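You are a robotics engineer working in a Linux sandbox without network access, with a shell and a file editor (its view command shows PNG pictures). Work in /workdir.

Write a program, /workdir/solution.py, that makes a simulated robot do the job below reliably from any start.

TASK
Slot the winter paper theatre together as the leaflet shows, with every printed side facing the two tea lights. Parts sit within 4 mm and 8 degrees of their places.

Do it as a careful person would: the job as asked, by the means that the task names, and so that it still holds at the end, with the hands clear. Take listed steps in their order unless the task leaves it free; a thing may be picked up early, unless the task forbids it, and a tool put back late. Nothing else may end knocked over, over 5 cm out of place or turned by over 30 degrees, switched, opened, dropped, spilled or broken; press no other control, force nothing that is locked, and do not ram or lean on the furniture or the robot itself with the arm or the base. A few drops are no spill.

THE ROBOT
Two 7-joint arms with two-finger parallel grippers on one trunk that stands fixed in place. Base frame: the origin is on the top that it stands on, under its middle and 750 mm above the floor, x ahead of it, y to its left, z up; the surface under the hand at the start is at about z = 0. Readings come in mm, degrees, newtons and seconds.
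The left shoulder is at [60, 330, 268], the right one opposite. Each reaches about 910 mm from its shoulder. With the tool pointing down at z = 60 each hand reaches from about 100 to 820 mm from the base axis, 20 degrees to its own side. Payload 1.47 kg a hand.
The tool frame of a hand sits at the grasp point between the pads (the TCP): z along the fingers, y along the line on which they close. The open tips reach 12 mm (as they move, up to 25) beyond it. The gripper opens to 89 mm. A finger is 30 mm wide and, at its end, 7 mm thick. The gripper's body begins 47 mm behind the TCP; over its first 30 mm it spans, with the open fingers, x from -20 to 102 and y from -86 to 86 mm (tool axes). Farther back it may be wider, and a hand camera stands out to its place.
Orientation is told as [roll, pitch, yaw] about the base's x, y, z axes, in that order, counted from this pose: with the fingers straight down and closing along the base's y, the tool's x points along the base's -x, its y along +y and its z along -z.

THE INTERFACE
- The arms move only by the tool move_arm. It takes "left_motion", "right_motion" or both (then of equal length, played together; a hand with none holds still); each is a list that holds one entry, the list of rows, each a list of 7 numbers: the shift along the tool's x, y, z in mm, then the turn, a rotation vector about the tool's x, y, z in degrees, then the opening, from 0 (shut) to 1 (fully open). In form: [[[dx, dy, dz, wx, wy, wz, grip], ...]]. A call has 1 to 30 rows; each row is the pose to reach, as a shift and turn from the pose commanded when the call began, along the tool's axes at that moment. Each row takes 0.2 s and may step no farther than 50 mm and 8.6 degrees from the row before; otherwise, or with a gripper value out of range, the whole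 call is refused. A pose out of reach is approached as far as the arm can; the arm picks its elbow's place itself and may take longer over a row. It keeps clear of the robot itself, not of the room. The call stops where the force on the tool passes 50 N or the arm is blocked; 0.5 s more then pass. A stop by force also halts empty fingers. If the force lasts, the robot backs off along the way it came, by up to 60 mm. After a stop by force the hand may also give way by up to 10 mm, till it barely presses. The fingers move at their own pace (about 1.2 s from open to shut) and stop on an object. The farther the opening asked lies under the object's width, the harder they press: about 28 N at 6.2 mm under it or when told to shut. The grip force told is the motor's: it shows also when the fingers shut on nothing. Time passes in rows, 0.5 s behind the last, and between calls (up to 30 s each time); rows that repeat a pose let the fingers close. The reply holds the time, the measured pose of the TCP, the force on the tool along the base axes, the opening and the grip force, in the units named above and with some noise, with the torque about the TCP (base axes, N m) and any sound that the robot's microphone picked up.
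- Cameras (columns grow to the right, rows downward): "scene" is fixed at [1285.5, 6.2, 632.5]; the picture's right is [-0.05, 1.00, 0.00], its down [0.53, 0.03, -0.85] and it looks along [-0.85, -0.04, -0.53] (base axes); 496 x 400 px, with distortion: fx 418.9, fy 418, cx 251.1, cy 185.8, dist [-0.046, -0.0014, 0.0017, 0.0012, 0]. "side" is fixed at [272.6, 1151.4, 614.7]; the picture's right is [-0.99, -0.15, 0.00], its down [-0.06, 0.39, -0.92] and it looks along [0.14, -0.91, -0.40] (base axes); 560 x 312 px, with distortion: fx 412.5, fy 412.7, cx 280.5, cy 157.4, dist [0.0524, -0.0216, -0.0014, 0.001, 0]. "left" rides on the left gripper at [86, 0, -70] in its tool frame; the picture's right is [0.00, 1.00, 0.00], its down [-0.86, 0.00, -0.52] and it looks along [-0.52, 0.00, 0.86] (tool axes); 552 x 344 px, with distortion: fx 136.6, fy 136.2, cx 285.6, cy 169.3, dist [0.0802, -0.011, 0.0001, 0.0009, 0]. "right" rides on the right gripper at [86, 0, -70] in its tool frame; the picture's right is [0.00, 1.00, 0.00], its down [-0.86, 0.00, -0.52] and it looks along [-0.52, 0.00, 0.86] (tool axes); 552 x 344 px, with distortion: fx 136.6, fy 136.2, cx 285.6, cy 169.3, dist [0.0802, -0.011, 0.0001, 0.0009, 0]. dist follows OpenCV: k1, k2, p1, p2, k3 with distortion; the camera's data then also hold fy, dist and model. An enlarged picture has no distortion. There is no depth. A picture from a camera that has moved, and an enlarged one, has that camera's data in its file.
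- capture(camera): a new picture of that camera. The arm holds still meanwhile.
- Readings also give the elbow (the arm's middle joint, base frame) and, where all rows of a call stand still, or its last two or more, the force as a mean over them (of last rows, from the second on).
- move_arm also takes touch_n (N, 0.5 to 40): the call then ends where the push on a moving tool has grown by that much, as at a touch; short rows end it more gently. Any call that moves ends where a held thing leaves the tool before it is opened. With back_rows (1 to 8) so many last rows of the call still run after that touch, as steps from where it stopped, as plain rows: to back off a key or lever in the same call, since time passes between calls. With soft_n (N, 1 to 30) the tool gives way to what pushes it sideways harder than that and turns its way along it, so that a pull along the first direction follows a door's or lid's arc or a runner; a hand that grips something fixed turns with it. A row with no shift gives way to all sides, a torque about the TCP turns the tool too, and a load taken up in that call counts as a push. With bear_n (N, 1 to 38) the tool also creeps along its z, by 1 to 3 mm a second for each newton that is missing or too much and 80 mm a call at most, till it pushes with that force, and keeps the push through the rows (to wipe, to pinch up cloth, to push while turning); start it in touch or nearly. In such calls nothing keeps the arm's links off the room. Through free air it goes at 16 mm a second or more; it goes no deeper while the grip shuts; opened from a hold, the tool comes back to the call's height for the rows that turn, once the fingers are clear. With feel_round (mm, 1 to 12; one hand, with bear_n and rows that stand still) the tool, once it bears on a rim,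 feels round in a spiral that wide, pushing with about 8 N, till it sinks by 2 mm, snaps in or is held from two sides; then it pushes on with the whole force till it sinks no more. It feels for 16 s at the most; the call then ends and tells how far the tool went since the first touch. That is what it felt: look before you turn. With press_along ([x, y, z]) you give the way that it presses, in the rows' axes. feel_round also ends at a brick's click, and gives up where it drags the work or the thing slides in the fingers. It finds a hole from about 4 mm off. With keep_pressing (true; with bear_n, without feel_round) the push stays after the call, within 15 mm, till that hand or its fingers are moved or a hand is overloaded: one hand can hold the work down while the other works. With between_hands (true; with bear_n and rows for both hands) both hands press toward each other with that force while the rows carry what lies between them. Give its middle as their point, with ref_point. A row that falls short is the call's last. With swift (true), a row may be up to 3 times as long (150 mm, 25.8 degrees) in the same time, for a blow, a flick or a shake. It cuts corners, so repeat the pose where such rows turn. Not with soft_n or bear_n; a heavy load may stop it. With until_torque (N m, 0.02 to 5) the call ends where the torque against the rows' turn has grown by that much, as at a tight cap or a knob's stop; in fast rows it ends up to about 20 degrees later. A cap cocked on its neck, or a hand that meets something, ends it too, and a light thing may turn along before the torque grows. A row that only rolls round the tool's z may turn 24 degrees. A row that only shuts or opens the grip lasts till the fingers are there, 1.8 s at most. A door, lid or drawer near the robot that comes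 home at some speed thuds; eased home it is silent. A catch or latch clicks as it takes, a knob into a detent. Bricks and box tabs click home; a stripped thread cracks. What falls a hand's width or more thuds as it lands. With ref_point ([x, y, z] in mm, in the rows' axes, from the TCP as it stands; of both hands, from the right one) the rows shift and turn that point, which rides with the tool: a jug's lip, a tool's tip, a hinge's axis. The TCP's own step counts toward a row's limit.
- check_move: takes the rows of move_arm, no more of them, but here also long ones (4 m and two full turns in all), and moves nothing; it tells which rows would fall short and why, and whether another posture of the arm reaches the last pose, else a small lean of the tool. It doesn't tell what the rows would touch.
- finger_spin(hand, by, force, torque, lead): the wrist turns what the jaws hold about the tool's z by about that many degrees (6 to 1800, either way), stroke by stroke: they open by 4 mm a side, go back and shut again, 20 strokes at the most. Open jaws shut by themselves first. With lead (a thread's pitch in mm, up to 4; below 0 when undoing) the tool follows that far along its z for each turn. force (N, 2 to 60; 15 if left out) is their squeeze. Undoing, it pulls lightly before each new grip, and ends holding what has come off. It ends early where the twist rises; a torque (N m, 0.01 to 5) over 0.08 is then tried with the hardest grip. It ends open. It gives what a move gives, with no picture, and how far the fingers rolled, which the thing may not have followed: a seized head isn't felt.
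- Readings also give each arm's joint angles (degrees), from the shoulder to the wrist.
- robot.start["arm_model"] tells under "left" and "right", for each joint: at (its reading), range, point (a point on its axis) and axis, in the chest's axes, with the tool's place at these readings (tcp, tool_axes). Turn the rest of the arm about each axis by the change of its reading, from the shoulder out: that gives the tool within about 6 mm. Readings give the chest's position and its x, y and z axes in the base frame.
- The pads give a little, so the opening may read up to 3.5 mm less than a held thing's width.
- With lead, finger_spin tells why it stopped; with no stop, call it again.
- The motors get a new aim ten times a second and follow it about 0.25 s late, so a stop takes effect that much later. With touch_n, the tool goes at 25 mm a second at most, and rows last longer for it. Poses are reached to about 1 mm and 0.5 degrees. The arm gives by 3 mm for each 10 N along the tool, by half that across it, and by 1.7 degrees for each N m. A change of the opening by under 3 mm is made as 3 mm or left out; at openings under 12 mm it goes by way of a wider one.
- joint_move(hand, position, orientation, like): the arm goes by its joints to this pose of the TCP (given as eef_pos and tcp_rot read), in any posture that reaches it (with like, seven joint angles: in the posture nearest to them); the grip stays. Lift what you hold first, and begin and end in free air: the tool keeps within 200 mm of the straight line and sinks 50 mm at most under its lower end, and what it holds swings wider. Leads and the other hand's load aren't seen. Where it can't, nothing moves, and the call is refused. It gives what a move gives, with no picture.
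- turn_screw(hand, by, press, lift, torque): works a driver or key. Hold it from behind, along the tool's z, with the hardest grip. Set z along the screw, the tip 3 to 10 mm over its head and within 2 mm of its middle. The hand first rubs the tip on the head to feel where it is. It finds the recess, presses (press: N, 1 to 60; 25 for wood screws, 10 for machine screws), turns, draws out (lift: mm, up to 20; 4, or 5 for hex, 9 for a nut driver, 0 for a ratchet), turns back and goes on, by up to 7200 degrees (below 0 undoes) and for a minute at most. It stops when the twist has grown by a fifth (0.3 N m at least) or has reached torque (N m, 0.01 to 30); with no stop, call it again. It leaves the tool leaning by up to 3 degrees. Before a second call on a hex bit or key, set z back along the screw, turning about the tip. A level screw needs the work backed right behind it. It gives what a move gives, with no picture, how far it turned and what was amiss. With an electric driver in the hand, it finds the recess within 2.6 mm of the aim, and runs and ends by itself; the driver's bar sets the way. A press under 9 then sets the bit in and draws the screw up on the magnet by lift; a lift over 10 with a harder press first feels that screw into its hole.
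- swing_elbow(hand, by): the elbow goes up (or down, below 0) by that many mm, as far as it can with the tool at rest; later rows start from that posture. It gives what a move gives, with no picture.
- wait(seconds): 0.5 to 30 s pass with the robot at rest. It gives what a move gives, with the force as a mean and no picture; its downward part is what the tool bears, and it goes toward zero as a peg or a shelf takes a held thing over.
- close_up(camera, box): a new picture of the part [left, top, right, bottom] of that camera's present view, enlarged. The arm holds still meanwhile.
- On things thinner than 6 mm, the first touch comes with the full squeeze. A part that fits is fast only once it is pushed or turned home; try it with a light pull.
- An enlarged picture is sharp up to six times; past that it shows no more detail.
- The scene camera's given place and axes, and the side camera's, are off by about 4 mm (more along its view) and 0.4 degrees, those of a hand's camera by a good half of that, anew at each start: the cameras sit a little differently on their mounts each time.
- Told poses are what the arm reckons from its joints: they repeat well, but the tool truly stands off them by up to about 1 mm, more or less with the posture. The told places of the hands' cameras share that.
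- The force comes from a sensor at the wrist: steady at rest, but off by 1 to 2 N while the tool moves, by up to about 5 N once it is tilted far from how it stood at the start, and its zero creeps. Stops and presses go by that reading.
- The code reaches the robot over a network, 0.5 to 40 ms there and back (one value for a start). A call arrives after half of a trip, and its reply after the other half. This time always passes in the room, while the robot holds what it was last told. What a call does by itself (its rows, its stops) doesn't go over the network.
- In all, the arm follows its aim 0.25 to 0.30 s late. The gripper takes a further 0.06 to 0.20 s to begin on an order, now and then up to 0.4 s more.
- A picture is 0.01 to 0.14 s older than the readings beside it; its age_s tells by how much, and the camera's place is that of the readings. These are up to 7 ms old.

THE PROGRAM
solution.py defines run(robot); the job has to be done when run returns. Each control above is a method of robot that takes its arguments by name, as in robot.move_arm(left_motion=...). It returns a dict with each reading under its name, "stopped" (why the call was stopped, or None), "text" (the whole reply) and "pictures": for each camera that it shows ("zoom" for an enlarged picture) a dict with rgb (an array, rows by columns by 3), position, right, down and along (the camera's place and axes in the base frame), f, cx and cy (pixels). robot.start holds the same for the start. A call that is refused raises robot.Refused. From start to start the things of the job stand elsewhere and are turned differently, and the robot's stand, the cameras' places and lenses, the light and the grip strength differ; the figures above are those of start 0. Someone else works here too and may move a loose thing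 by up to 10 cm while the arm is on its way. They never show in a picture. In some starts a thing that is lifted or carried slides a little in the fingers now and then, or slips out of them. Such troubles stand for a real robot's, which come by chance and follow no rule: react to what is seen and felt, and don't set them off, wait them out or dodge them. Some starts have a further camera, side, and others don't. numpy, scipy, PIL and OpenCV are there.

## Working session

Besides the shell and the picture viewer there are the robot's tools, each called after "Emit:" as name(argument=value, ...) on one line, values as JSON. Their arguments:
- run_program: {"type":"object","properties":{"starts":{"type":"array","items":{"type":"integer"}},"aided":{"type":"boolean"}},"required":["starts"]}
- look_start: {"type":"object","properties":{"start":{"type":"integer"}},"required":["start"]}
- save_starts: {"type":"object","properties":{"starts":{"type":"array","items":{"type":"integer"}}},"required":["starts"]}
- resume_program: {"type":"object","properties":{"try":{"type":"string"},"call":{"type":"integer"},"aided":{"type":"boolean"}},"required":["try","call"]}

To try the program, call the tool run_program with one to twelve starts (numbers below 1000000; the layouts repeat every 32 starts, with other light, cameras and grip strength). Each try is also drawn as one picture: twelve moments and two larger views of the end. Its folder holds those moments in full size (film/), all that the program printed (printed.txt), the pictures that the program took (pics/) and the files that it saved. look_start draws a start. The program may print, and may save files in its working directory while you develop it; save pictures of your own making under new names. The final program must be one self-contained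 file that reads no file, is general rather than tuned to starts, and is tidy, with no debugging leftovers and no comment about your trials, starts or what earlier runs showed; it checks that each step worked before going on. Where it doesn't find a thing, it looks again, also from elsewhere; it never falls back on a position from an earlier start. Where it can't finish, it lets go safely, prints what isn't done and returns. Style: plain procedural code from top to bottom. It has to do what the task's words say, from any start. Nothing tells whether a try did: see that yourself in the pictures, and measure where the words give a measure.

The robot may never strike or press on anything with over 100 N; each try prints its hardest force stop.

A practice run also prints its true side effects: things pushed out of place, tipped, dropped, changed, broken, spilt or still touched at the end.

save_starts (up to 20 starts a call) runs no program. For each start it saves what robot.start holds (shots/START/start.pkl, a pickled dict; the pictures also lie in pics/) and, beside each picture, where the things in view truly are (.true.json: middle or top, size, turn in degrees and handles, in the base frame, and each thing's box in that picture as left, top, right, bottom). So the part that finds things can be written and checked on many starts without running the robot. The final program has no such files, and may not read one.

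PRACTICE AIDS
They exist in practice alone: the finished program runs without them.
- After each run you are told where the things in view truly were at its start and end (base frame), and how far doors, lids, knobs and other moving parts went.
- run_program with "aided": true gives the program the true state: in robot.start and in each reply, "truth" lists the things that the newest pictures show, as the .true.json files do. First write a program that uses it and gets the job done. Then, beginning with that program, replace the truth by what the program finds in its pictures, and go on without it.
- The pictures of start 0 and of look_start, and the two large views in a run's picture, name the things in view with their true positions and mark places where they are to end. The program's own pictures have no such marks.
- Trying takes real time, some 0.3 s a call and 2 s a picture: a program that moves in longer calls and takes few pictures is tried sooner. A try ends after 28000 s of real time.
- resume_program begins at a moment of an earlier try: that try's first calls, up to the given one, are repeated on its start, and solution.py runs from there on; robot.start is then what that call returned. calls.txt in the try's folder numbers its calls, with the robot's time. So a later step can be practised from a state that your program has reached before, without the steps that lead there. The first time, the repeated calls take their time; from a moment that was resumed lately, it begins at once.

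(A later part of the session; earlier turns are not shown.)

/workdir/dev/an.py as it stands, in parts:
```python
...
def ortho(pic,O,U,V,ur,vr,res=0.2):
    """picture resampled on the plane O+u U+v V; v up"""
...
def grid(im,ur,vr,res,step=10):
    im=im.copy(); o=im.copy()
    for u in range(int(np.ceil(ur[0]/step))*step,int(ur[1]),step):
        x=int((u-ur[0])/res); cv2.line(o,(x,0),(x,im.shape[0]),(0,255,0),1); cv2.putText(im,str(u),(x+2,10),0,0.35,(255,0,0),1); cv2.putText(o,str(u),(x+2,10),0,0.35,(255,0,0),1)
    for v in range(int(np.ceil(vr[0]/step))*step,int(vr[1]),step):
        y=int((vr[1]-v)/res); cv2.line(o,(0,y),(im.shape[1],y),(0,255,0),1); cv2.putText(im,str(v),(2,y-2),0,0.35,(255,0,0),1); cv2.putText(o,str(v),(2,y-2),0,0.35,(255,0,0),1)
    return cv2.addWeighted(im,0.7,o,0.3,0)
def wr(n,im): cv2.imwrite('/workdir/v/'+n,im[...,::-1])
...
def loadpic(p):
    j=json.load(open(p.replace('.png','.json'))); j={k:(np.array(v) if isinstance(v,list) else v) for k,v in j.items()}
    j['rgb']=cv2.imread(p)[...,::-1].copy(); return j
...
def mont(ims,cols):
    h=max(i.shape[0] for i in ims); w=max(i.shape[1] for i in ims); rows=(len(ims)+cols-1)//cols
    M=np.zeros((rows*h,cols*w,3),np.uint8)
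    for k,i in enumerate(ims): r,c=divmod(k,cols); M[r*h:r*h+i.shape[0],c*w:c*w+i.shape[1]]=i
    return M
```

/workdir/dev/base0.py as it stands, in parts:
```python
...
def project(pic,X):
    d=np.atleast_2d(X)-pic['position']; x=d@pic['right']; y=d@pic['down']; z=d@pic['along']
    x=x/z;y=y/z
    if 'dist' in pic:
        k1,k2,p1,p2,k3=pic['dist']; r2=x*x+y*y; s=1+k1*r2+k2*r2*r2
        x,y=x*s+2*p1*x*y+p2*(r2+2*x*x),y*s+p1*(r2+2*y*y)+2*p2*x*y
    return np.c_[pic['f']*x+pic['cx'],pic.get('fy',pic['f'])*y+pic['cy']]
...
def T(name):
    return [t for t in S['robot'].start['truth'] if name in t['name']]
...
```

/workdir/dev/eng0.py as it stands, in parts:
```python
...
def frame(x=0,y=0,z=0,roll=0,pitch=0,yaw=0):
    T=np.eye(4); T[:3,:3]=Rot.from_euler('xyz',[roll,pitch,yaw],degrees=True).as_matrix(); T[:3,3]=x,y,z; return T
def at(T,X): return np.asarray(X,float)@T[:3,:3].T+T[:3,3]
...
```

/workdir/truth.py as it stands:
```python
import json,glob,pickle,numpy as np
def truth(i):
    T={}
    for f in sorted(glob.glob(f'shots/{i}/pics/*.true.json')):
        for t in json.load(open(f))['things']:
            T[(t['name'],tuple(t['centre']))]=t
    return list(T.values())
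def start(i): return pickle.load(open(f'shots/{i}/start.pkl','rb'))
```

View /workdir/v/a.png

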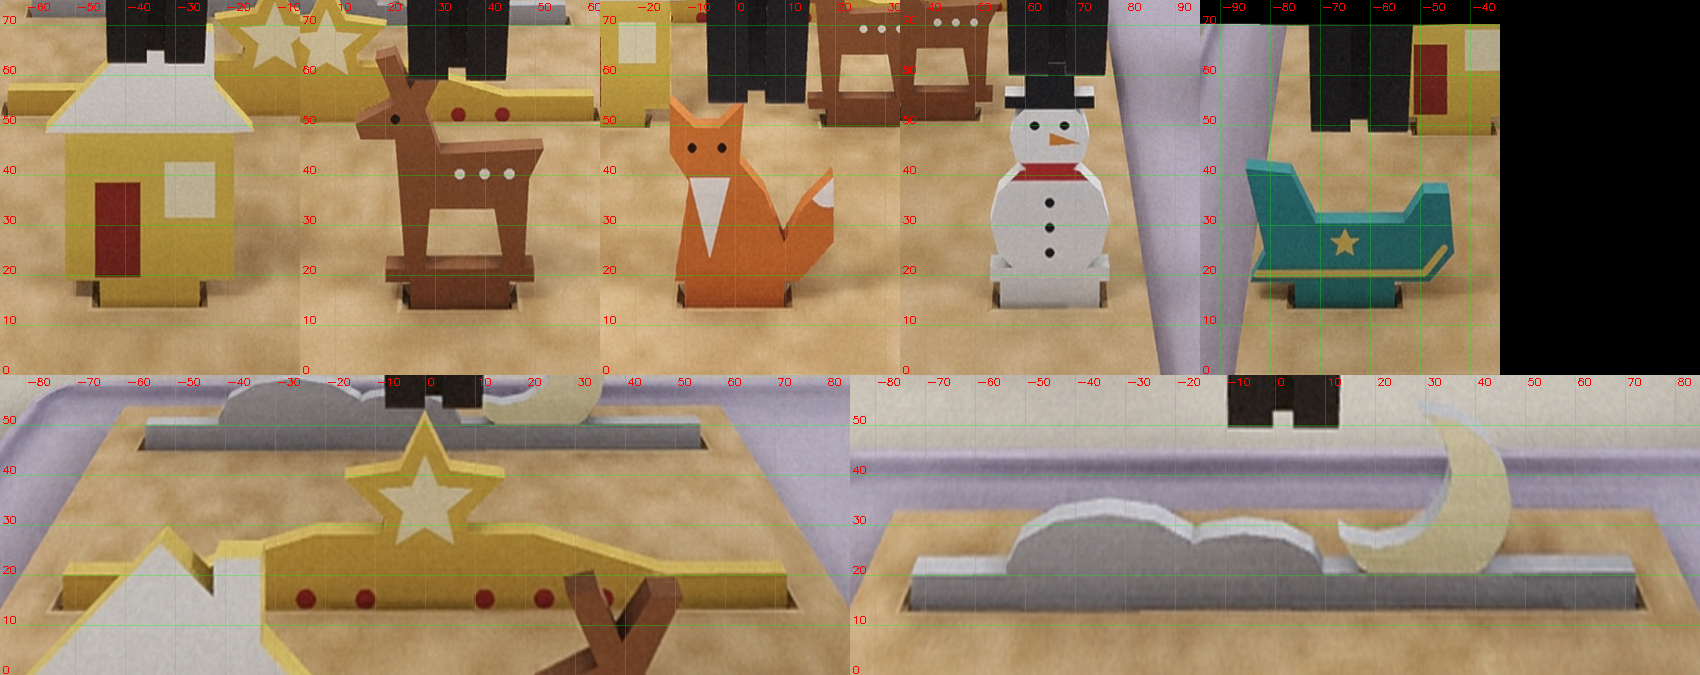

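View /workdir/v/b.png

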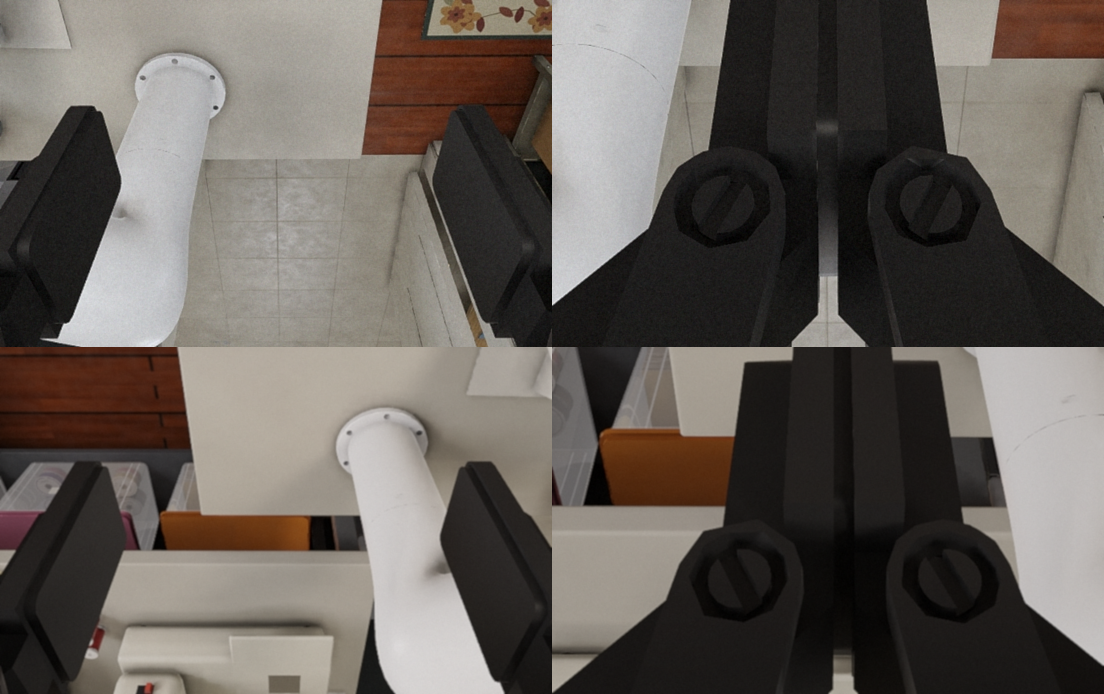

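```bash
cd /workdir && cat > dev/m4.py <<'E'
import sys; sys.path.insert(0,'/workdir/dev')
from eng0 import *
L=pickle.load(open('runs/006_start0/log.pkl','rb')); print([(l['tag'],) for l in L]); print(L[0].keys())
ims=[]
for l in L:
    if l['tag'] in 'sky comb cottage deer fox snowman sleigh star moon'.split():
        print(l['tag'],{k:v for k,v in l.items() if k!='pic'}, l['pic']['f'])
        ims.append(l['pic']['rgb'])
wr('b.png',mont(ims,3))
E
python dev/m4.py
```

```text
[('grip1',), ('grip0.5',), ('grip0.25',), ('grip0',), ('gripside',), ('gripside',), ('gripfront',), ('icicle_hand',), ('icicle_hz',), ('icicle',), ('sky_hand',), ('sky_hz',), ('sky',), ('comb_hand',), ('comb_hz',), ('comb',), ('cottage_hand',), ('cottage_hz',), ('cottage',), ('deer_hand',), ('deer_hz',), ('deer',), ('fox_hand',), ('fox_hz',), ('fox',), ('snowman_hand',), ('snowman_hz',), ('snowman',), ('sleigh_hand',), ('sleigh_hz',), ('sleigh',), ('star_hand',), ('star_hz',), ('star',), ('moon_hand',), ('moon_hz',), ('moon',)]
dict_keys(['tag', 'cam', 'pic', 'pose', 'X', 'w'])
sky {'tag': 'sky', 'cam': 'scene', 'pose': (array([ 640.8, -120.6,  339.4]), array([[ 0., -1.,  0.],
       [-1., -0., -0.],
       [ 0., -0., -1.]])), 'X': array([ 640, -120,  275]), 'w': 2.7} 1435.1
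comb {'tag': 'comb', 'cam': 'scene', 'pose': (array([ 640.8, -119.9,  340.9]), array([[ 0.  , -1.  ,  0.01],
       [-1.  , -0.  , -0.01],
       [ 0.01, -0.01, -1.  ]])), 'X': array([ 640, -120,  310]), 'w': 2.7} 1837.6
cottage {'tag': 'cottage', 'cam': 'scene', 'pose': (array([640.2, 119.9, 340.3]), array([[ 0., -1., -0.],
       [-1., -0., -0.],
       [ 0.,  0., -1.]])), 'X': array([640, 120, 310]), 'w': 2.7} 2442.0
deer {'tag': 'deer', 'cam': 'scene', 'pose': (array([640.3, 120.1, 341.8]), array([[ 0.01, -1.  ,  0.01],
       [-1.  , -0.01, -0.  ],
       [ 0.  , -0.01, -1.  ]])), 'X': array([640, 120, 310]), 'w': 2.7} 2442.0
fox {'tag': 'fox', 'cam': 'scene', 'pose': (array([640.2, 119.4, 340.7]), array([[ 0., -1., -0.],
       [-1., -0., -0.],
       [-0.,  0., -1.]])), 'X': array([640, 120, 310]), 'w': 2.7} 2442.0
snowman {'tag': 'snowman', 'cam': 'scene', 'pose': (array([640.4, 119.3, 340.4]), array([[-0.  , -1.  ,  0.  ],
       [-1.  , -0.  , -0.01],
       [ 0.01, -0.  , -1.  ]])), 'X': array([640, 120, 310]), 'w': 2.7} 2442.0
sleigh {'tag': 'sleigh', 'cam': 'scene', 'pose': (array([639.9, 120.1, 340.4]), array([[ 0., -1., -0.],
       [-1., -0., -0.],
       [ 0.,  0., -1.]])), 'X': array([640, 120, 310]), 'w': 2.7} 2442.0
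star {'tag': 'star', 'cam': 'scene', 'pose': (array([640.7, 119. , 339.7]), array([[-0., -1., -0.],
       [-1.,  0., -0.],
       [ 0.,  0., -1.]])), 'X': array([640, 120, 310]), 'w': 2.7} 1837.6
moon {'tag': 'moon', 'cam': 'scene', 'pose': (array([640.2, 119.3, 339.3]), array([[ 0., -1.,  0.],
       [-1., -0., -0.],
       [ 0.,  0., -1.]])), 'X': array([640, 120, 310]), 'w': 2.7} 1837.6
```

View /workdir/v/b.png

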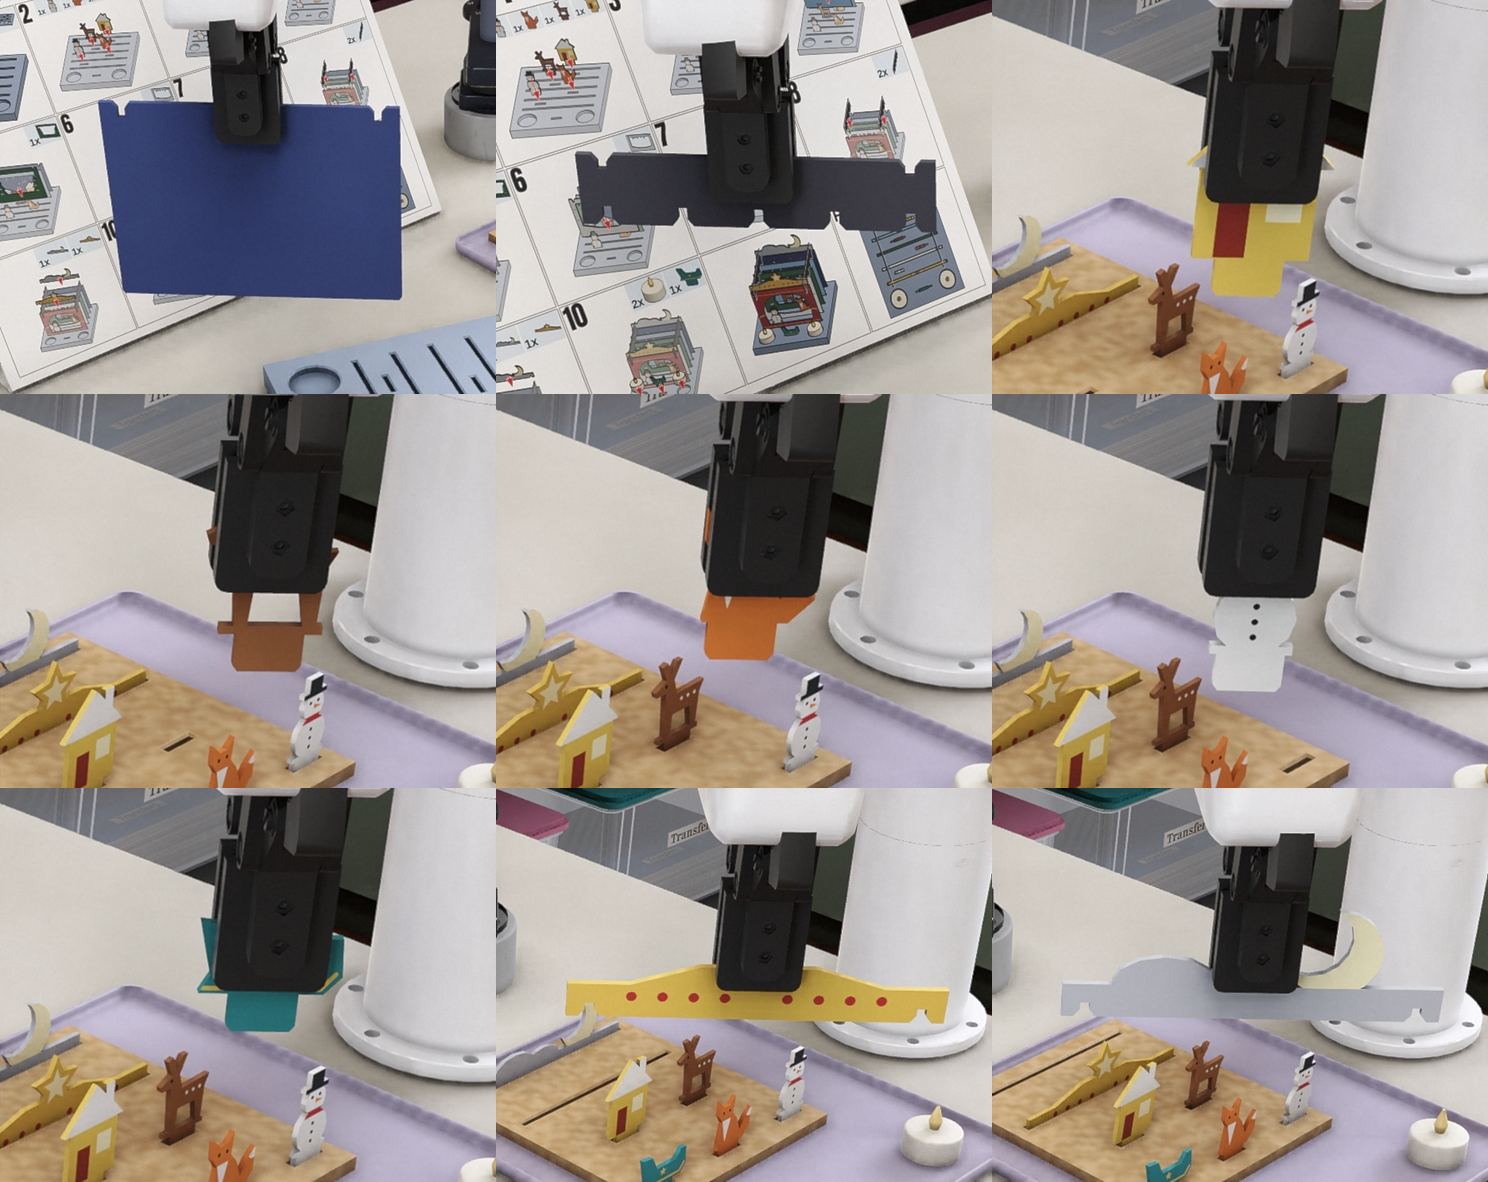

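```bash
cd /workdir
ls runs/001_start0/pics runs/004_start0/pics runs/005_start1/pics | head -60; cat > dev/m5.py <<'E'
import sys; sys.path.insert(0,'/workdir/dev')
from eng0 import *
import glob
F=frame(287,-187,0,0,0,134); V=F[:3,:3]@[0,np.sin(np.radians(30)),np.cos(np.radians(30))]
acc=None
best=[]
for f in sorted(glob.glob('runs/00[14]_start0/pics/*.png')):
    p=loadpic(f)
    if p['position'][0]<1200: continue
    im,ok=ortho(p,F[:3,3],F[:3,0],V,(-250,250),(-30,330),.5); best.append((ok.mean()*min(p['f'],900),f,im*ok[...,None]))
best.sort(key=lambda b:-b[0]); print([(round(b[0]),b[1]) for b in best[:4]])
wr('a.png',grid(best[0][2].astype(np.uint8),(-250,250),(-30,330),.5,20))
E
python dev/m5.py
```

```text
runs/001_start0/pics:
000_left.json
000_left.png
000_right.json
000_right.png
000_scene.json
000_scene.png
000_side.json
000_side.png
001_zoom.json
001_zoom.png
002_zoom.json
002_zoom.png
003_zoom.json
003_zoom.png
004_zoom.json
004_zoom.png
005_zoom.json
005_zoom.png
006_zoom.json
006_zoom.png
007_zoom.json
007_zoom.png
008_zoom.json
008_zoom.png

runs/004_start0/pics:
000_left.json
000_left.png
000_right.json
000_right.png
000_scene.json
000_scene.png
000_side.json
000_side.png
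003_zoom.json
003_zoom.png
004_zoom.json
004_zoom.png
005_zoom.json
005_zoom.png
006_zoom.json
006_zoom.png
007_zoom.json
007_zoom.png
010_zoom.json
010_zoom.png
011_zoom.json
011_zoom.png
012_zoom.json
012_zoom.png
013_zoom.json
013_zoom.png
014_zoom.json
014_zoom.png
016_zoom.json
016_zoom.png
017_zoom.json
017_zoom.png
018_zoom.json
[(847, 'runs/001_start0/pics/001_zoom.png'), (419, 'runs/001_start0/pics/000_scene.png'), (419, 'runs/004_start0/pics/000_scene.png'), (303, 'runs/001_start0/pics/003_zoom.png')]
```

View /workdir/v/a.png

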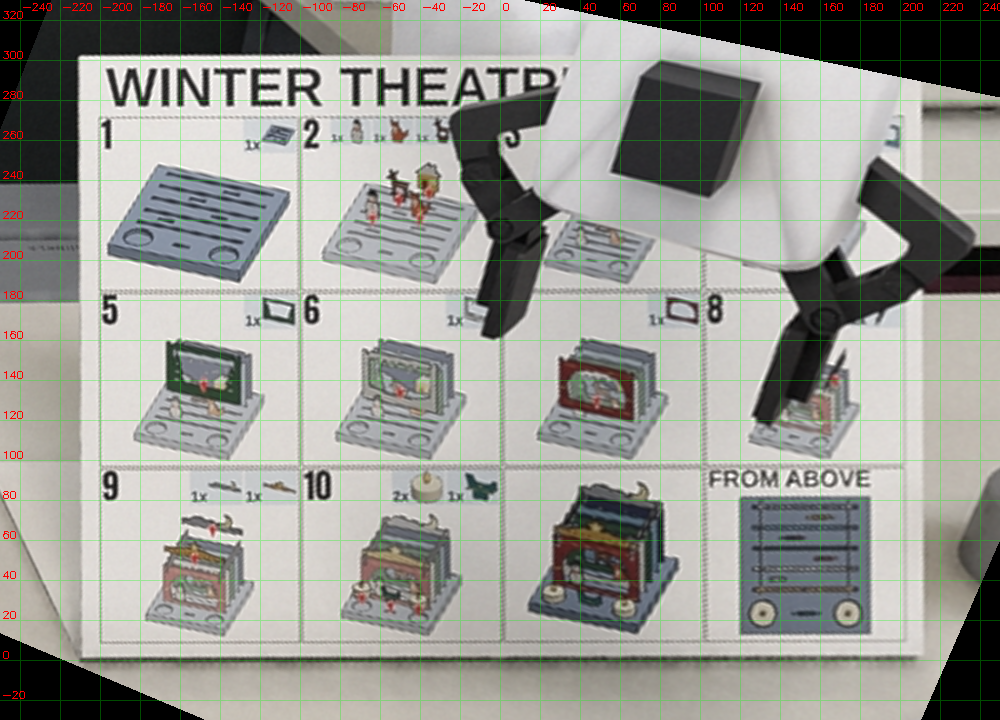

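```bash
cd /workdir && cat > dev/m6.py <<'E'
import sys; sys.path.insert(0,'/workdir/dev'); sys.path.insert(0,'/workdir')
from eng0 import *
from truth import *
s=start(0); print(s['arm_model']['right']); print({k:(v if k!='rgb' else v.shape) for k,v in s['pictures']['right'].items()})
for i in range(20):
    s=start(i); T={t['name']:t for t in truth(i)}; p=s['pictures']['scene']; im=cv2.GaussianBlur(p['rgb'].astype(np.float32),(0,0),.8)
    def col(F,P):
        uv=project(p,at(F,P)).round().astype(int); return np.median(im[np.clip(uv[:,1],0,im.shape[0]-1),np.clip(uv[:,0],0,im.shape[1]-1)],0)
    fr=lambda n:frame(*T[n]['centre'][:2],0,0,0,T[n]['yaw'])
    g=lambda xs,ys,z:[[x,y,z] for x in xs for y in ys]
    tab=col(np.eye(4),g(range(100,700,30),range(-500,500,30),0))
    o=[col(fr('theatre stage'),g(range(-40,41,10),(-90,-85,-55),18)),col(fr('card cottage'),g(range(-60,160,10),(-150,-130,-110),5)),col(fr('card cottage'),g(range(-40,110,10),(-30,30,75),13)),col(fr('curtain panel'),g(range(100,160,10),(110,130,150),5))]
    print(i,tab.round(),*[np.r_[np.log(c/tab)[[0,2]]-np.log(c/tab)[1],c[1]/tab[1]] for c in o])
E
python dev/m6.py
```

```text
{'at': [66.77, -13.71, -37.89, 123.4, -9.0, 67.76, -146.88], 'range': [[-175.0, 175.0], [-116.0, 118.0], [-175.0, 175.0], [-3.0, 181.0], [-175.0, 175.0], [-95.0, 178.0], [-175.0, 175.0]], 'point': [[60.0, -330.0, 0.0], [60.0, -330.0, 0.0], [32.6, -393.8, 284.7], [78.1, -369.5, 294.5], [374.5, -190.7, 235.7], [374.5, -190.7, 235.7], [438.1, -149.1, 138.6]], 'axis': [[0.0, 0.0, 1.0], [-0.9189, 0.3944, 0.0], [-0.0935, -0.2177, 0.9715], [-0.4898, 0.8596, 0.1455], [0.7751, 0.5058, -0.3787], [-0.5462, 0.8376, 0.0007], [-0.0005, 0.0005, -1.0]], 'slides': [False, False, False, False, False, False, False], 'tcp': [438.1, -149.0, -11.2],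 'tool_axes': [[-1.0, 0.0002, 0.0005], [0.0002, 1.0, 0.0005], [-0.0005, 0.0005, -1.0]]}
{'position': array([ 352.2, -148.7,  326.8]), 'right': array([-0.,  1.,  0.]), 'down': array([0.86, 0.  , 0.52]), 'along': array([ 0.52,  0.  , -0.86]), 'f': 136.6, 'cx': 285.6, 'cy': 169.3, 'fy': 136.2, 'dist': array([ 0.08, -0.01,  0.  ,  0.  ,  0.  ]), 'model': 'radial', 'age_s': 0.023, 'rgb': (344, 552, 3)}
0 [179. 174. 175.] [-0.09  0.09  1.08] [0.02 0.08 1.11] [ 0.15 -0.33  0.9 ] [ 0.69 -0.06  0.49]
1 [187. 184. 182.] [-0.07  0.1   1.02] [0.02 0.11 1.02] [ 0.14 -0.27  0.89] [0.02 0.11 1.  ]
2 [192. 176. 172.] [-0.11  0.09  1.05] [-0.02  0.08  1.12] [ 0.11 -0.3   0.9 ] [-0.02  0.08  1.1 ]
3 [195. 192. 192.] [-0.08  0.09  0.99] [-0.    0.08  1.04] [ 0.12 -0.24  0.9 ] [-0.04  0.05  0.89]
4 [186. 185. 186.] [-0.09  0.12  0.98] [0.01 0.11 1.01] [ 0.14 -0.27  0.88] [0.01 0.11 0.99]
5 [208. 198. 196.] [-0.09  0.09  0.97] [0.01 0.09 1.02] [ 0.13 -0.26  0.88] [0.01 0.09 0.98]
6 [195. 189. 186.] [-0.08  0.1   0.98] [0.01 0.1  1.01] [ 0.13 -0.26  0.89] [0.01 0.09 1.  ]
7 [176. 176. 175.] [-0.07  0.07  0.98] [0.01 0.1  1.01] [ 0.13 -0.26  0.91] [0.01 0.1  0.98]
8 [183. 184. 180.] [-0.09  0.12  0.99] [0.02 0.12 1.01] [ 0.14 -0.25  0.89] [0.01 0.11 1.03]
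9 [204. 200. 198.] [-0.08  0.09  1.05] [0.   0.09 1.06] [ 0.12 -0.25  0.91] [-0.06  0.04  0.92]
10 [207. 188. 176.] [-0.07  0.11  0.98] [0.02 0.1  1.  ] [ 0.14 -0.25  0.89] [0.02 0.11 1.02]
11 [233. 217. 216.] [-0.1   0.07  0.98] [0.   0.07 1.03] [ 0.21 -0.39  0.72] [0.   0.08 0.96]
12 [208. 205. 200.] [-0.09  0.1   0.94] [0.01 0.09 1.  ] [ 0.12 -0.25  0.88] [0.01 0.09 0.97]
13 [227. 221. 217.] [-0.09  0.1   0.98] [0.   0.1  1.02] [ 0.14 -0.27  0.87] [0.01 0.1  0.99]
14 [225. 216. 207.] [-0.08  0.11  0.97] [0.01 0.1  0.98] [ 0.13 -0.27  0.88] [0.01 0.1  1.  ]
15 [190. 180. 181.] [-0.1   0.09  1.02] [-0.02  0.07  1.1 ] [ 0.12 -0.31  0.87] [-0.01  0.07  1.09]
16 [197. 194. 192.] [-0.09  0.1   0.96] [0.01 0.1  1.  ] [ 0.15 -0.33  0.82] [0.01 0.09 1.01]
17 [201. 198. 192.] [-0.01 -0.01  1.05] [0.02 0.11 1.  ] [ 0.13 -0.26  0.88] [0.02 0.1  1.  ]
18 [181. 176. 172.] [-0.08  0.1   1.  ] [0.   0.1  1.04] [ 0.12 -0.24  0.9 ] [0.01 0.11 1.01]
19 [197. 187. 184.] [-0.08  0.11  1.02] [0.02 0.11 1.02] [ 0.14 -0.26  0.89] [0.02 0.1  1.01]
```

```bash
cd /workdir && cat > src/10_head.py <<'E'
"""Slots the winter paper theatre together in the order of its leaflet.

Lengths are in mm and angles in degrees. A pose is a 4 x 4 matrix in the base frame. A card's own frame has its
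origin in the middle of its lower edge, x along that edge, z up and the printed side toward -y. The front of the
stage, with the tea lights, is toward -y as well.
"""
import cv2
import numpy as np
from numpy.linalg import inv, norm
from scipy.spatial.transform import Rotation

HANDS = ("left", "right")
E
cat > src/20_geom.py <<'E'


# ---------------------------------------------------------------- poses and pictures

def pose(x=0.0, y=0.0, z=0.0, yaw=0.0, pitch=0.0, roll=0.0):
    result = np.eye(4)
    result[:3, :3] = Rotation.from_euler("xyz", [roll, pitch, yaw], degrees=True).as_matrix()
    result[:3, 3] = x, y, z
    return result


def twist(six):
    """The pose made of a shift and a rotation vector."""
    result = pose(*six[:3])
    result[:3, :3] = Rotation.from_rotvec(six[3:], degrees=True).as_matrix()
    return result


def untwist(frame):
    return np.r_[frame[:3, 3], Rotation.from_matrix(frame[:3, :3]).as_rotvec(degrees=True)]


def yaw_of(frame):
    return np.degrees(np.arctan2(-frame[0, 1], frame[1, 1]))


def at(frame, points):
    return np.asarray(points, float) @ frame[:3, :3].T + frame[:3, 3]


def grid(*axes):
    return np.stack(np.meshgrid(*axes, indexing="ij"), -1).reshape(-1, len(axes)).astype(float)


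def span(reach, step):
    return np.arange(-round(reach / step), round(reach / step) + 1) * step


def ring(radius, z, count):
    angles = np.arange(count) * 2 * np.pi / count
    return np.c_[radius * np.cos(angles), radius * np.sin(angles), np.full(count, z)]


def as_view(picture):
    """A picture together with its camera's pose (x right, y down, z along the view)."""
    frame = pose(*picture["position"])
    frame[:3, :3] = Rotation.from_matrix(np.c_[picture["right"], picture["down"], picture["along"]]).as_matrix()
    return {**picture, "pose": frame, "rgb": picture["rgb"].astype(np.float32)}


def project(view, points):
    """Pixel columns and rows of points; what lies behind the camera falls outside the picture."""
    to_camera = inv(view["pose"]).astype(np.float32)
    x, y, z = np.moveaxis(np.asarray(points, np.float32) @ to_camera[:3, :3].T + to_camera[:3, 3], -1, 0)
    ahead = z > 0.3 * np.abs(x) + 0.3 * np.abs(y)
    x, y = x / np.where(ahead, z, 1), y / np.where(ahead, z, 1)
    if view.get("dist") is not None:
        square = np.minimum(x * x + y * y, 6)
        scale = 1 + square * (float(view["dist"][0]) + square * float(view["dist"][1]))
        x, y = x * scale, y * scale
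    return (np.where(ahead, float(view["f"]) * x + float(view["cx"]), np.float32(-99)),
            float(view.get("fy", view["f"])) * y + float(view["cy"]))


def sample(view, image, points):
    """The values of an image of that view where the points show; zero outside it."""
    columns, rows = (a.reshape(-1, a.shape[-1]) for a in project(view, points))
    return cv2.remap(image, columns, rows, cv2.INTER_LINEAR).reshape(points.shape[:-1] + image.shape[2:])


def in_view(view, points):
    columns, rows = project(view, points)
    height, width = view["rgb"].shape[:2]
    return (columns > 2) & (columns < width - 3) & (rows > 2) & (rows < height - 3)


def placed(frame, shifts, points):
    """The points of a thing at `frame` after each of the shifts (x, y, yaw) in its own axes."""
    cos, sin = np.cos(np.radians(shifts[:, 2:])), np.sin(np.radians(shifts[:, 2:]))
    x, y, z = points.T
    moved = np.stack([shifts[:, :1] + cos * x - sin * y, shifts[:, 1:2] + sin * x + cos * y, z + 0 * cos], -1)
    return at(frame, moved)


def best_shifts(score, shifts, count=1):
    """The shifts that score highest, and their scores."""
    scores = np.concatenate([score(shifts[i:i + 4000]) for i in range(0, len(shifts), 4000)])
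    order = np.argsort(-scores)[:count]
    return shifts[order], scores[order]
E
cat > src/30_find.py <<'E'


# ---------------------------------------------------------------- finding things roughly, by colour

def colour_maps(view):
    """For each named colour, how well each pixel matches it, with the table top taken as white."""
    logs = np.log(cv2.GaussianBlur(view["rgb"], (0, 0), 0.7) + 3)
    tones = np.dstack([logs[..., 0] - logs[..., 1], logs[..., 2] - logs[..., 1], logs[..., 1]])
    top = grid(np.arange(50, 750, 15), np.arange(-650, 650, 15), [0])
    seen = sample(view, tones, top[None])[0][in_view(view, top)]
    seen = seen[seen[:, 2] >= np.percentile(seen[:, 2], 90) - 0.4]
    company = (norm((seen[::4, None] - seen[None]) / [0.025, 0.025, 0.15], axis=2) < 1).sum(1)
    tones -= seen[::4][company.argmax()]
    return {name: np.exp(-0.5 * (((tones - mean) / spread) ** 2).sum(2)).astype(np.float32)
            for name, (mean, spread) in COLOURS.items()}


def find_by_colour(view, marks, around, reach, step=16):
    """The pose near `around` at which a thing's coloured marks fit the view best, and how well (0 to 1)."""
    maps = colour_maps(view)

    def score(shifts):
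        return sum(weight * sample(view, maps[colour], placed(around, shifts, points)).mean(1)
                   for colour, weight, points in marks)

    shifts, _ = best_shifts(score, grid(span(reach, step), span(reach, step), np.arange(0, 360, 10)), 30)
    for size, count in ((step / 2, 10), (step / 4, 5), (step / 8, 1)):
        nearby = grid(span(2, 1), span(2, 1), span(2, 1) / 2) * size
        shifts, scores = best_shifts(score, np.unique((shifts[:, None] + nearby).reshape(-1, 3), axis=0), count)
    return around @ pose(*shifts[0, :2], 0, shifts[0, 2]), scores[0]
E
cat > src/12_look.py <<'E'

# Colours as log(red / green), log(blue / green) and log(green), each less that of the table top: mean and spread.
COLOURS = {
    "white": ((0.0, 0.01, 0.1), (0.035, 0.045, 0.22)),
    "blue": ((-0.1, 0.13, -0.05), (0.045, 0.06, 0.25)),
    "lilac": ((0.01, 0.12, 0.0), (0.035, 0.045, 0.2)),
    "wood": ((0.13, -0.26, -0.12), (0.06, 0.11, 0.25)),
}

LEAFLET_LEAN = pose(pitch=0, roll=-30)

# Where each thing shows a colour, in its own frame: (colour, weight, points).
MARKS = {
    "stage": [
        ("blue", 1.0, grid(span(84, 28), span(90, 30), [18])),
        ("blue", -0.5, np.r_[grid([-116, 116], span(90, 30), [0]), grid(span(90, 30), [-121, 121], [0])])],
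    "figure rack": [
        ("wood", 0.5, grid(span(76, 38), [-87, -50, 5, 55, 88], [13])),
        ("lilac", 0.3, np.r_[grid([-100, 100, 130], span(90, 45), [5]), grid(span(90, 45), [-110, -175], [5])]),
        ("white", 0.2, np.r_[grid([-135, 165], span(90, 45) - 40, [0]), grid(span(90, 45), [-212, 128], [0])])],
    "panel rack": [
        ("wood", 0.4, np.r_[grid([-79, 79], [-94, -60, -20, 20, 60, 94], [13]), grid([136], span(70, 20), [13])]),
        ("lilac", 0.4, np.r_[grid(span(110, 37) + 45, [-118, 122, 155], [5]), grid([95], span(90, 45), [5])]),
        ("white", 0.2, np.r_[grid([-108, 198], span(120, 40) + 20, [0]), grid(span(90, 45) + 45, [-150, 190], [0])])],
    "leaflet": [
        ("white", 1.0, at(LEAFLET_LEAN, np.r_[grid([-200, -100, 0, 100, 200], [0], [28, 50, 115, 140, 200, 235]),
                                              grid([-150, -50, 50, 150], [0], [5, 172]),
                                              grid([100, 150, 195], [0], [290])])),
        ("white", -1.0, at(LEAFLET_LEAN, np.r_[grid(grid([-150, -50, 50, 150], [-12, 12]).sum(1), [0],
                                                    [35, 55, 120, 140, 207, 225])]))],
}
E
cat > dev/lib.py <<'E'
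import glob,re,sys,pickle,time
sys.path.insert(0,'/workdir')
exec(''.join(open(f).read() for f in sorted(glob.glob('/workdir/src/*.py'))))
from truth import truth,start
np.set_printoptions(precision=2,suppress=True,linewidth=200)
def tru(i):
    L=truth(i); T={t['name']:t for t in L}; fr=lambda n:pose(*T[n]['centre'][:2],0,T[n]['yaw'])
    return {'stage':fr('theatre stage'),'figure rack':fr('card cottage')@pose(35,23.5),'panel rack':fr('forest panel')@pose(0,-40),'lights':[np.array(t['centre'])-[0,0,17.5] for t in L if 'light' in t['name']]}
def diff(A,B): d=inv(A)@B; return np.r_[d[:2,3],yaw_of(d)]
def wr(n,im): cv2.imwrite('/workdir/v/'+n,np.clip(im,0,255).astype(np.uint8)[...,::-1])
def mont(ims,cols):
    h=max(i.shape[0] for i in ims); w=max(i.shape[1] for i in ims); rows=(len(ims)+cols-1)//cols
    M=np.zeros((rows*h,cols*w,3),np.uint8)
    for k,i in enumerate(ims): r,c=divmod(k,cols); M[r*h:r*h+i.shape[0],c*w:c*w+i.shape[1]]=np.clip(i,0,255)
    return M
def dots(im,view,P,col,r=1):
    for u,v in zip(*project(view,P)):
        if abs(u)<3000 and abs(v)<3000: cv2.circle(im,(int(round(u*8)),int(round(v*8))),int(r*8),col,-1,cv2.LINE_AA,3)
E
cat > dev/t1.py <<'E'
exec(open('/workdir/dev/lib.py').read())
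ims=[];LF={}
for i in range(20):
    v=as_view(start(i)['pictures']['scene']); T=tru(i); o=[]; im=v['rgb'].astype(np.uint8).copy(); t=time.time()
    for n in MARKS:
        F,s=find_by_colour(v,MARKS[n],pose(400,0),720)
        d=diff(T[n],F) if n in T else diff(np.eye(4),F)
        if n=='stage': d[2]=(d[2]+45)%90-45
        if n=='leaflet': LF[i]=F
        o.append(f'{d.round()} {s:.2f}')
        for (c,w,P),col in zip(MARKS[n],((255,0,0),(0,160,0),(0,0,255))): dots(im,v,at(F,P),col)
    print(i,*o,round(time.time()-t,1),flush=True); ims.append(im)
pickle.dump(LF,open('dev/LF.pkl','wb'))
wr('a.png',mont(ims[:12],4))
E
python dev/t1.py
```

```text
Traceback (most recent call last):
  File "/workdir/dev/t1.py", line 1, in <module>
    exec(open('/workdir/dev/lib.py').read())
    ~~~~^^^^^^^^^^^^^^^^^^^^^^^^^^^^^^^^^^^^
  File "<string>", line 3, in <module>
  File "<string>", line 22, in <module>
NameError: name 'pose' is not defined
```

```bash
cd /workdir && mv src/12_look.py src/25_look.py && python dev/t1.py
```

```text
0 [ 8.  8. -0.] 0.80 [-0. -6.  1.] 0.51 [694.   5. 177.] 0.45 [ 284. -190.  135.] 0.61 3.8
1 [-7.  6. -1.] 0.81 [ 8.  0. -0.] 0.75 [ 697.   73. -178.] 0.57 [324. -26.  89.] 0.69 3.8
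2 [10.  2.  1.] 0.82 [4. 8. 1.] 0.65 [ 3.  7. -3.] 0.62 [ 298. -202.  132.] 0.66 3.9
3 [-8. -2.  0.] 0.68 [6. 2. 0.] 0.60 [ 730.  189. -160.] 0.51 [324.  26.  88.] 0.79 3.8
4 [-3.  7.  1.] 0.88 [ 0. -2.  1.] 0.75 [695.  -7. 172.] 0.62 [ 326. -198.   92.] 0.75 3.8
5 [10.  4.  1.] 0.77 [-5.  8. -0.] 0.76 [ 700.   69. -180.] 0.59 [ 344. -238.   93.] 0.66 4.0
6 [-6. -3.  1.] 0.79 [-3.  2. -0.] 0.76 [723. -44. 168.] 0.59 [ 328. -144.   86.] 0.63 4.2
7 [ 8. 13. -0.] 0.81 [-5. -6. -1.] 0.76 [692.  67. -91.] 0.60 [334.  16.  85.] 0.71 4.1
8 [10. -2.  0.] 0.84 [-1. -2. -0.] 0.75 [706. -12. 170.] 0.57 [ 342. -198.   92.] 0.74 3.9
9 [-5. -5.  0.] 0.67 [-1. -8.  4.] 0.58 [711.  19. 175.] 0.52 [ 338. -198.   92.] 0.81 3.9
10 [-1. -4.  1.] 0.79 [ 3. -4.  1.] 0.72 [619. 172. -86.] 0.60 [334. 160.  86.] 0.76 4.0
11 [-19.  -1.   1.] 0.87 [ 1. 16. -0.] 0.69 [ 684.  148. -177.] 0.55 [ 314. -116.   88.] 0.58 3.9
12 [ 7. 14. -0.] 0.72 [-7.  4. -2.] 0.69 [ 709.  127. -177.] 0.55 [ 328. -214.   89.] 0.55 3.8
13 [-11.   2.  -1.] 0.85 [ 1.  8. -1.] 0.79 [741. 100. 180.] 0.61 [ 320. -202.   90.] 0.67 3.9
14 [-6. -4.  0.] 0.84 [ 5. -6.  1.] 0.76 [ 744.   81. -178.] 0.59 [ 344. -146.   91.] 0.72 4.0
15 [-5. -0. -0.] 0.84 [10.  1. -1.] 0.65 [ 7. 14.  0.] 0.67 [ 284. -190.  135.] 0.69 4.1
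16 [ 2. 18. -1.] 0.77 [ 1.  8. -2.] 0.66 [617. 167. -85.] 0.51 [ 312. -186.   93.] 0.78 4.3
17 [-12.  21.  -1.] 0.87 [ 17. -14.  -2.] 0.76 [ 766.   98. -178.] 0.60 [ 366. -162.   92.] 0.65 4.1
18 [-3.  6.  1.] 0.84 [-3. -2.  2.] 0.68 [752. -19. 174.] 0.60 [336.  42.  92.] 0.59 4.2
19 [-1. -9.  0.] 0.82 [11.  2. -1.] 0.72 [686. 107. -92.] 0.51 [ 334. -196.   91.] 0.74 3.8
```

```bash
cd /workdir && python - <<'E'
s=open('src/30_find.py').read()
s=s.replace('def find_by_colour(view, marks, around, reach, step=16):','def find_by_colour(view, marks, around, reach, taken=(), step=16):')
s=s.replace('''    shifts, _ = best_shifts(score, grid(span(reach, step), span(reach, step), np.arange(0, 360, 10)), 30)
''','''    shifts = grid(span(reach, step), span(reach, step), np.arange(0, 360, 10))
    for other in taken:
        shifts = shifts[norm(shifts[:, :2] - (inv(around) @ other)[:2, 3], axis=1) > 200]
    shifts, _ = best_shifts(score, shifts, 30)
''')
open('src/30_find.py','w').write(s)
s=open('dev/t1.py').read()
s=s.replace("F,s=find_by_colour(v,MARKS[n],pose(400,0),720)","F,s=find_by_colour(v,MARKS[n],pose(400,0),720,tk if n!='leaflet' else []); tk.append(F)").replace("o=[];","o=[]; tk=[];")
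open('dev/t1.py','w').write(s)
E
python dev/t1.py
```

```text
0 [ 8.  8. -0.] 0.80 [-0. -6.  1.] 0.51 [ 0. -5.  0.] 0.44 [ 284. -190.  135.] 0.61 3.7
1 [-7.  6. -1.] 0.81 [ 8.  0. -0.] 0.75 [ 1. 15. -1.] 0.50 [324. -26.  89.] 0.69 3.9
2 [10.  2.  1.] 0.82 [4. 8. 1.] 0.65 [ 3.  7. -3.] 0.62 [ 298. -202.  132.] 0.66 4.1
3 [-8. -2.  0.] 0.68 [6. 2. 0.] 0.60 [ 4. -2. -0.] 0.45 [324.  26.  88.] 0.79 4.0
4 [-3.  7.  1.] 0.88 [ 0. -2.  1.] 0.75 [23.  6.  1.] 0.47 [ 326. -198.   92.] 0.75 4.1
5 [10.  4.  1.] 0.77 [-5.  8. -0.] 0.76 [810.  25. 160.] 0.49 [ 344. -238.   93.] 0.66 3.8
6 [-6. -3.  1.] 0.79 [-3.  2. -0.] 0.76 [-7.  6.  0.] 0.48 [ 328. -144.   86.] 0.63 3.8
7 [ 8. 13. -0.] 0.81 [-5. -6. -1.] 0.76 [17. -4. -0.] 0.47 [334.  16.  85.] 0.71 3.6
8 [10. -2.  0.] 0.84 [-1. -2. -0.] 0.75 [-14.  -9.   2.] 0.50 [ 342. -198.   92.] 0.74 3.6
9 [-5. -5.  0.] 0.67 [-1. -8.  4.] 0.58 [-3.  0. -1.] 0.44 [ 338. -198.   92.] 0.81 3.6
10 [-1. -4.  1.] 0.79 [ 3. -4.  1.] 0.72 [26. -4. -0.] 0.54 [334. 160.  86.] 0.76 3.5
11 [-19.  -1.   1.] 0.87 [ 1. 16. -0.] 0.69 [25. 17. -1.] 0.47 [ 314. -116.   88.] 0.58 3.5
12 [ 7. 14. -0.] 0.72 [-7.  4. -2.] 0.69 [-18.   6.   1.] 0.43 [ 328. -214.   89.] 0.55 3.4
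13 [-11.   2.  -1.] 0.85 [ 1.  8. -1.] 0.79 [19. 17. -0.] 0.54 [ 320. -202.   90.] 0.67 3.5
14 [-6. -4.  0.] 0.84 [ 5. -6.  1.] 0.76 [32.  1. -2.] 0.54 [ 344. -146.   91.] 0.72 3.5
15 [-5. -0. -0.] 0.84 [10.  1. -1.] 0.65 [ 7. 14.  0.] 0.67 [ 284. -190.  135.] 0.69 3.7
16 [ 2. 18. -1.] 0.77 [ 1.  8. -2.] 0.66 [800.  73. 163.] 0.43 [ 312. -186.   93.] 0.78 3.5
17 [-12.  21.  -1.] 0.87 [ 17. -14.  -2.] 0.76 [52. -3. -1.] 0.54 [ 366. -162.   92.] 0.65 3.5
18 [-3.  6.  1.] 0.84 [-3. -2.  2.] 0.68 [-7.  9.  1.] 0.58 [336.  42.  92.] 0.59 3.9
19 [-1. -9.  0.] 0.82 [11.  2. -1.] 0.72 [14.  7. -4.] 0.44 [ 334. -196.   91.] 0.74 3.7
```

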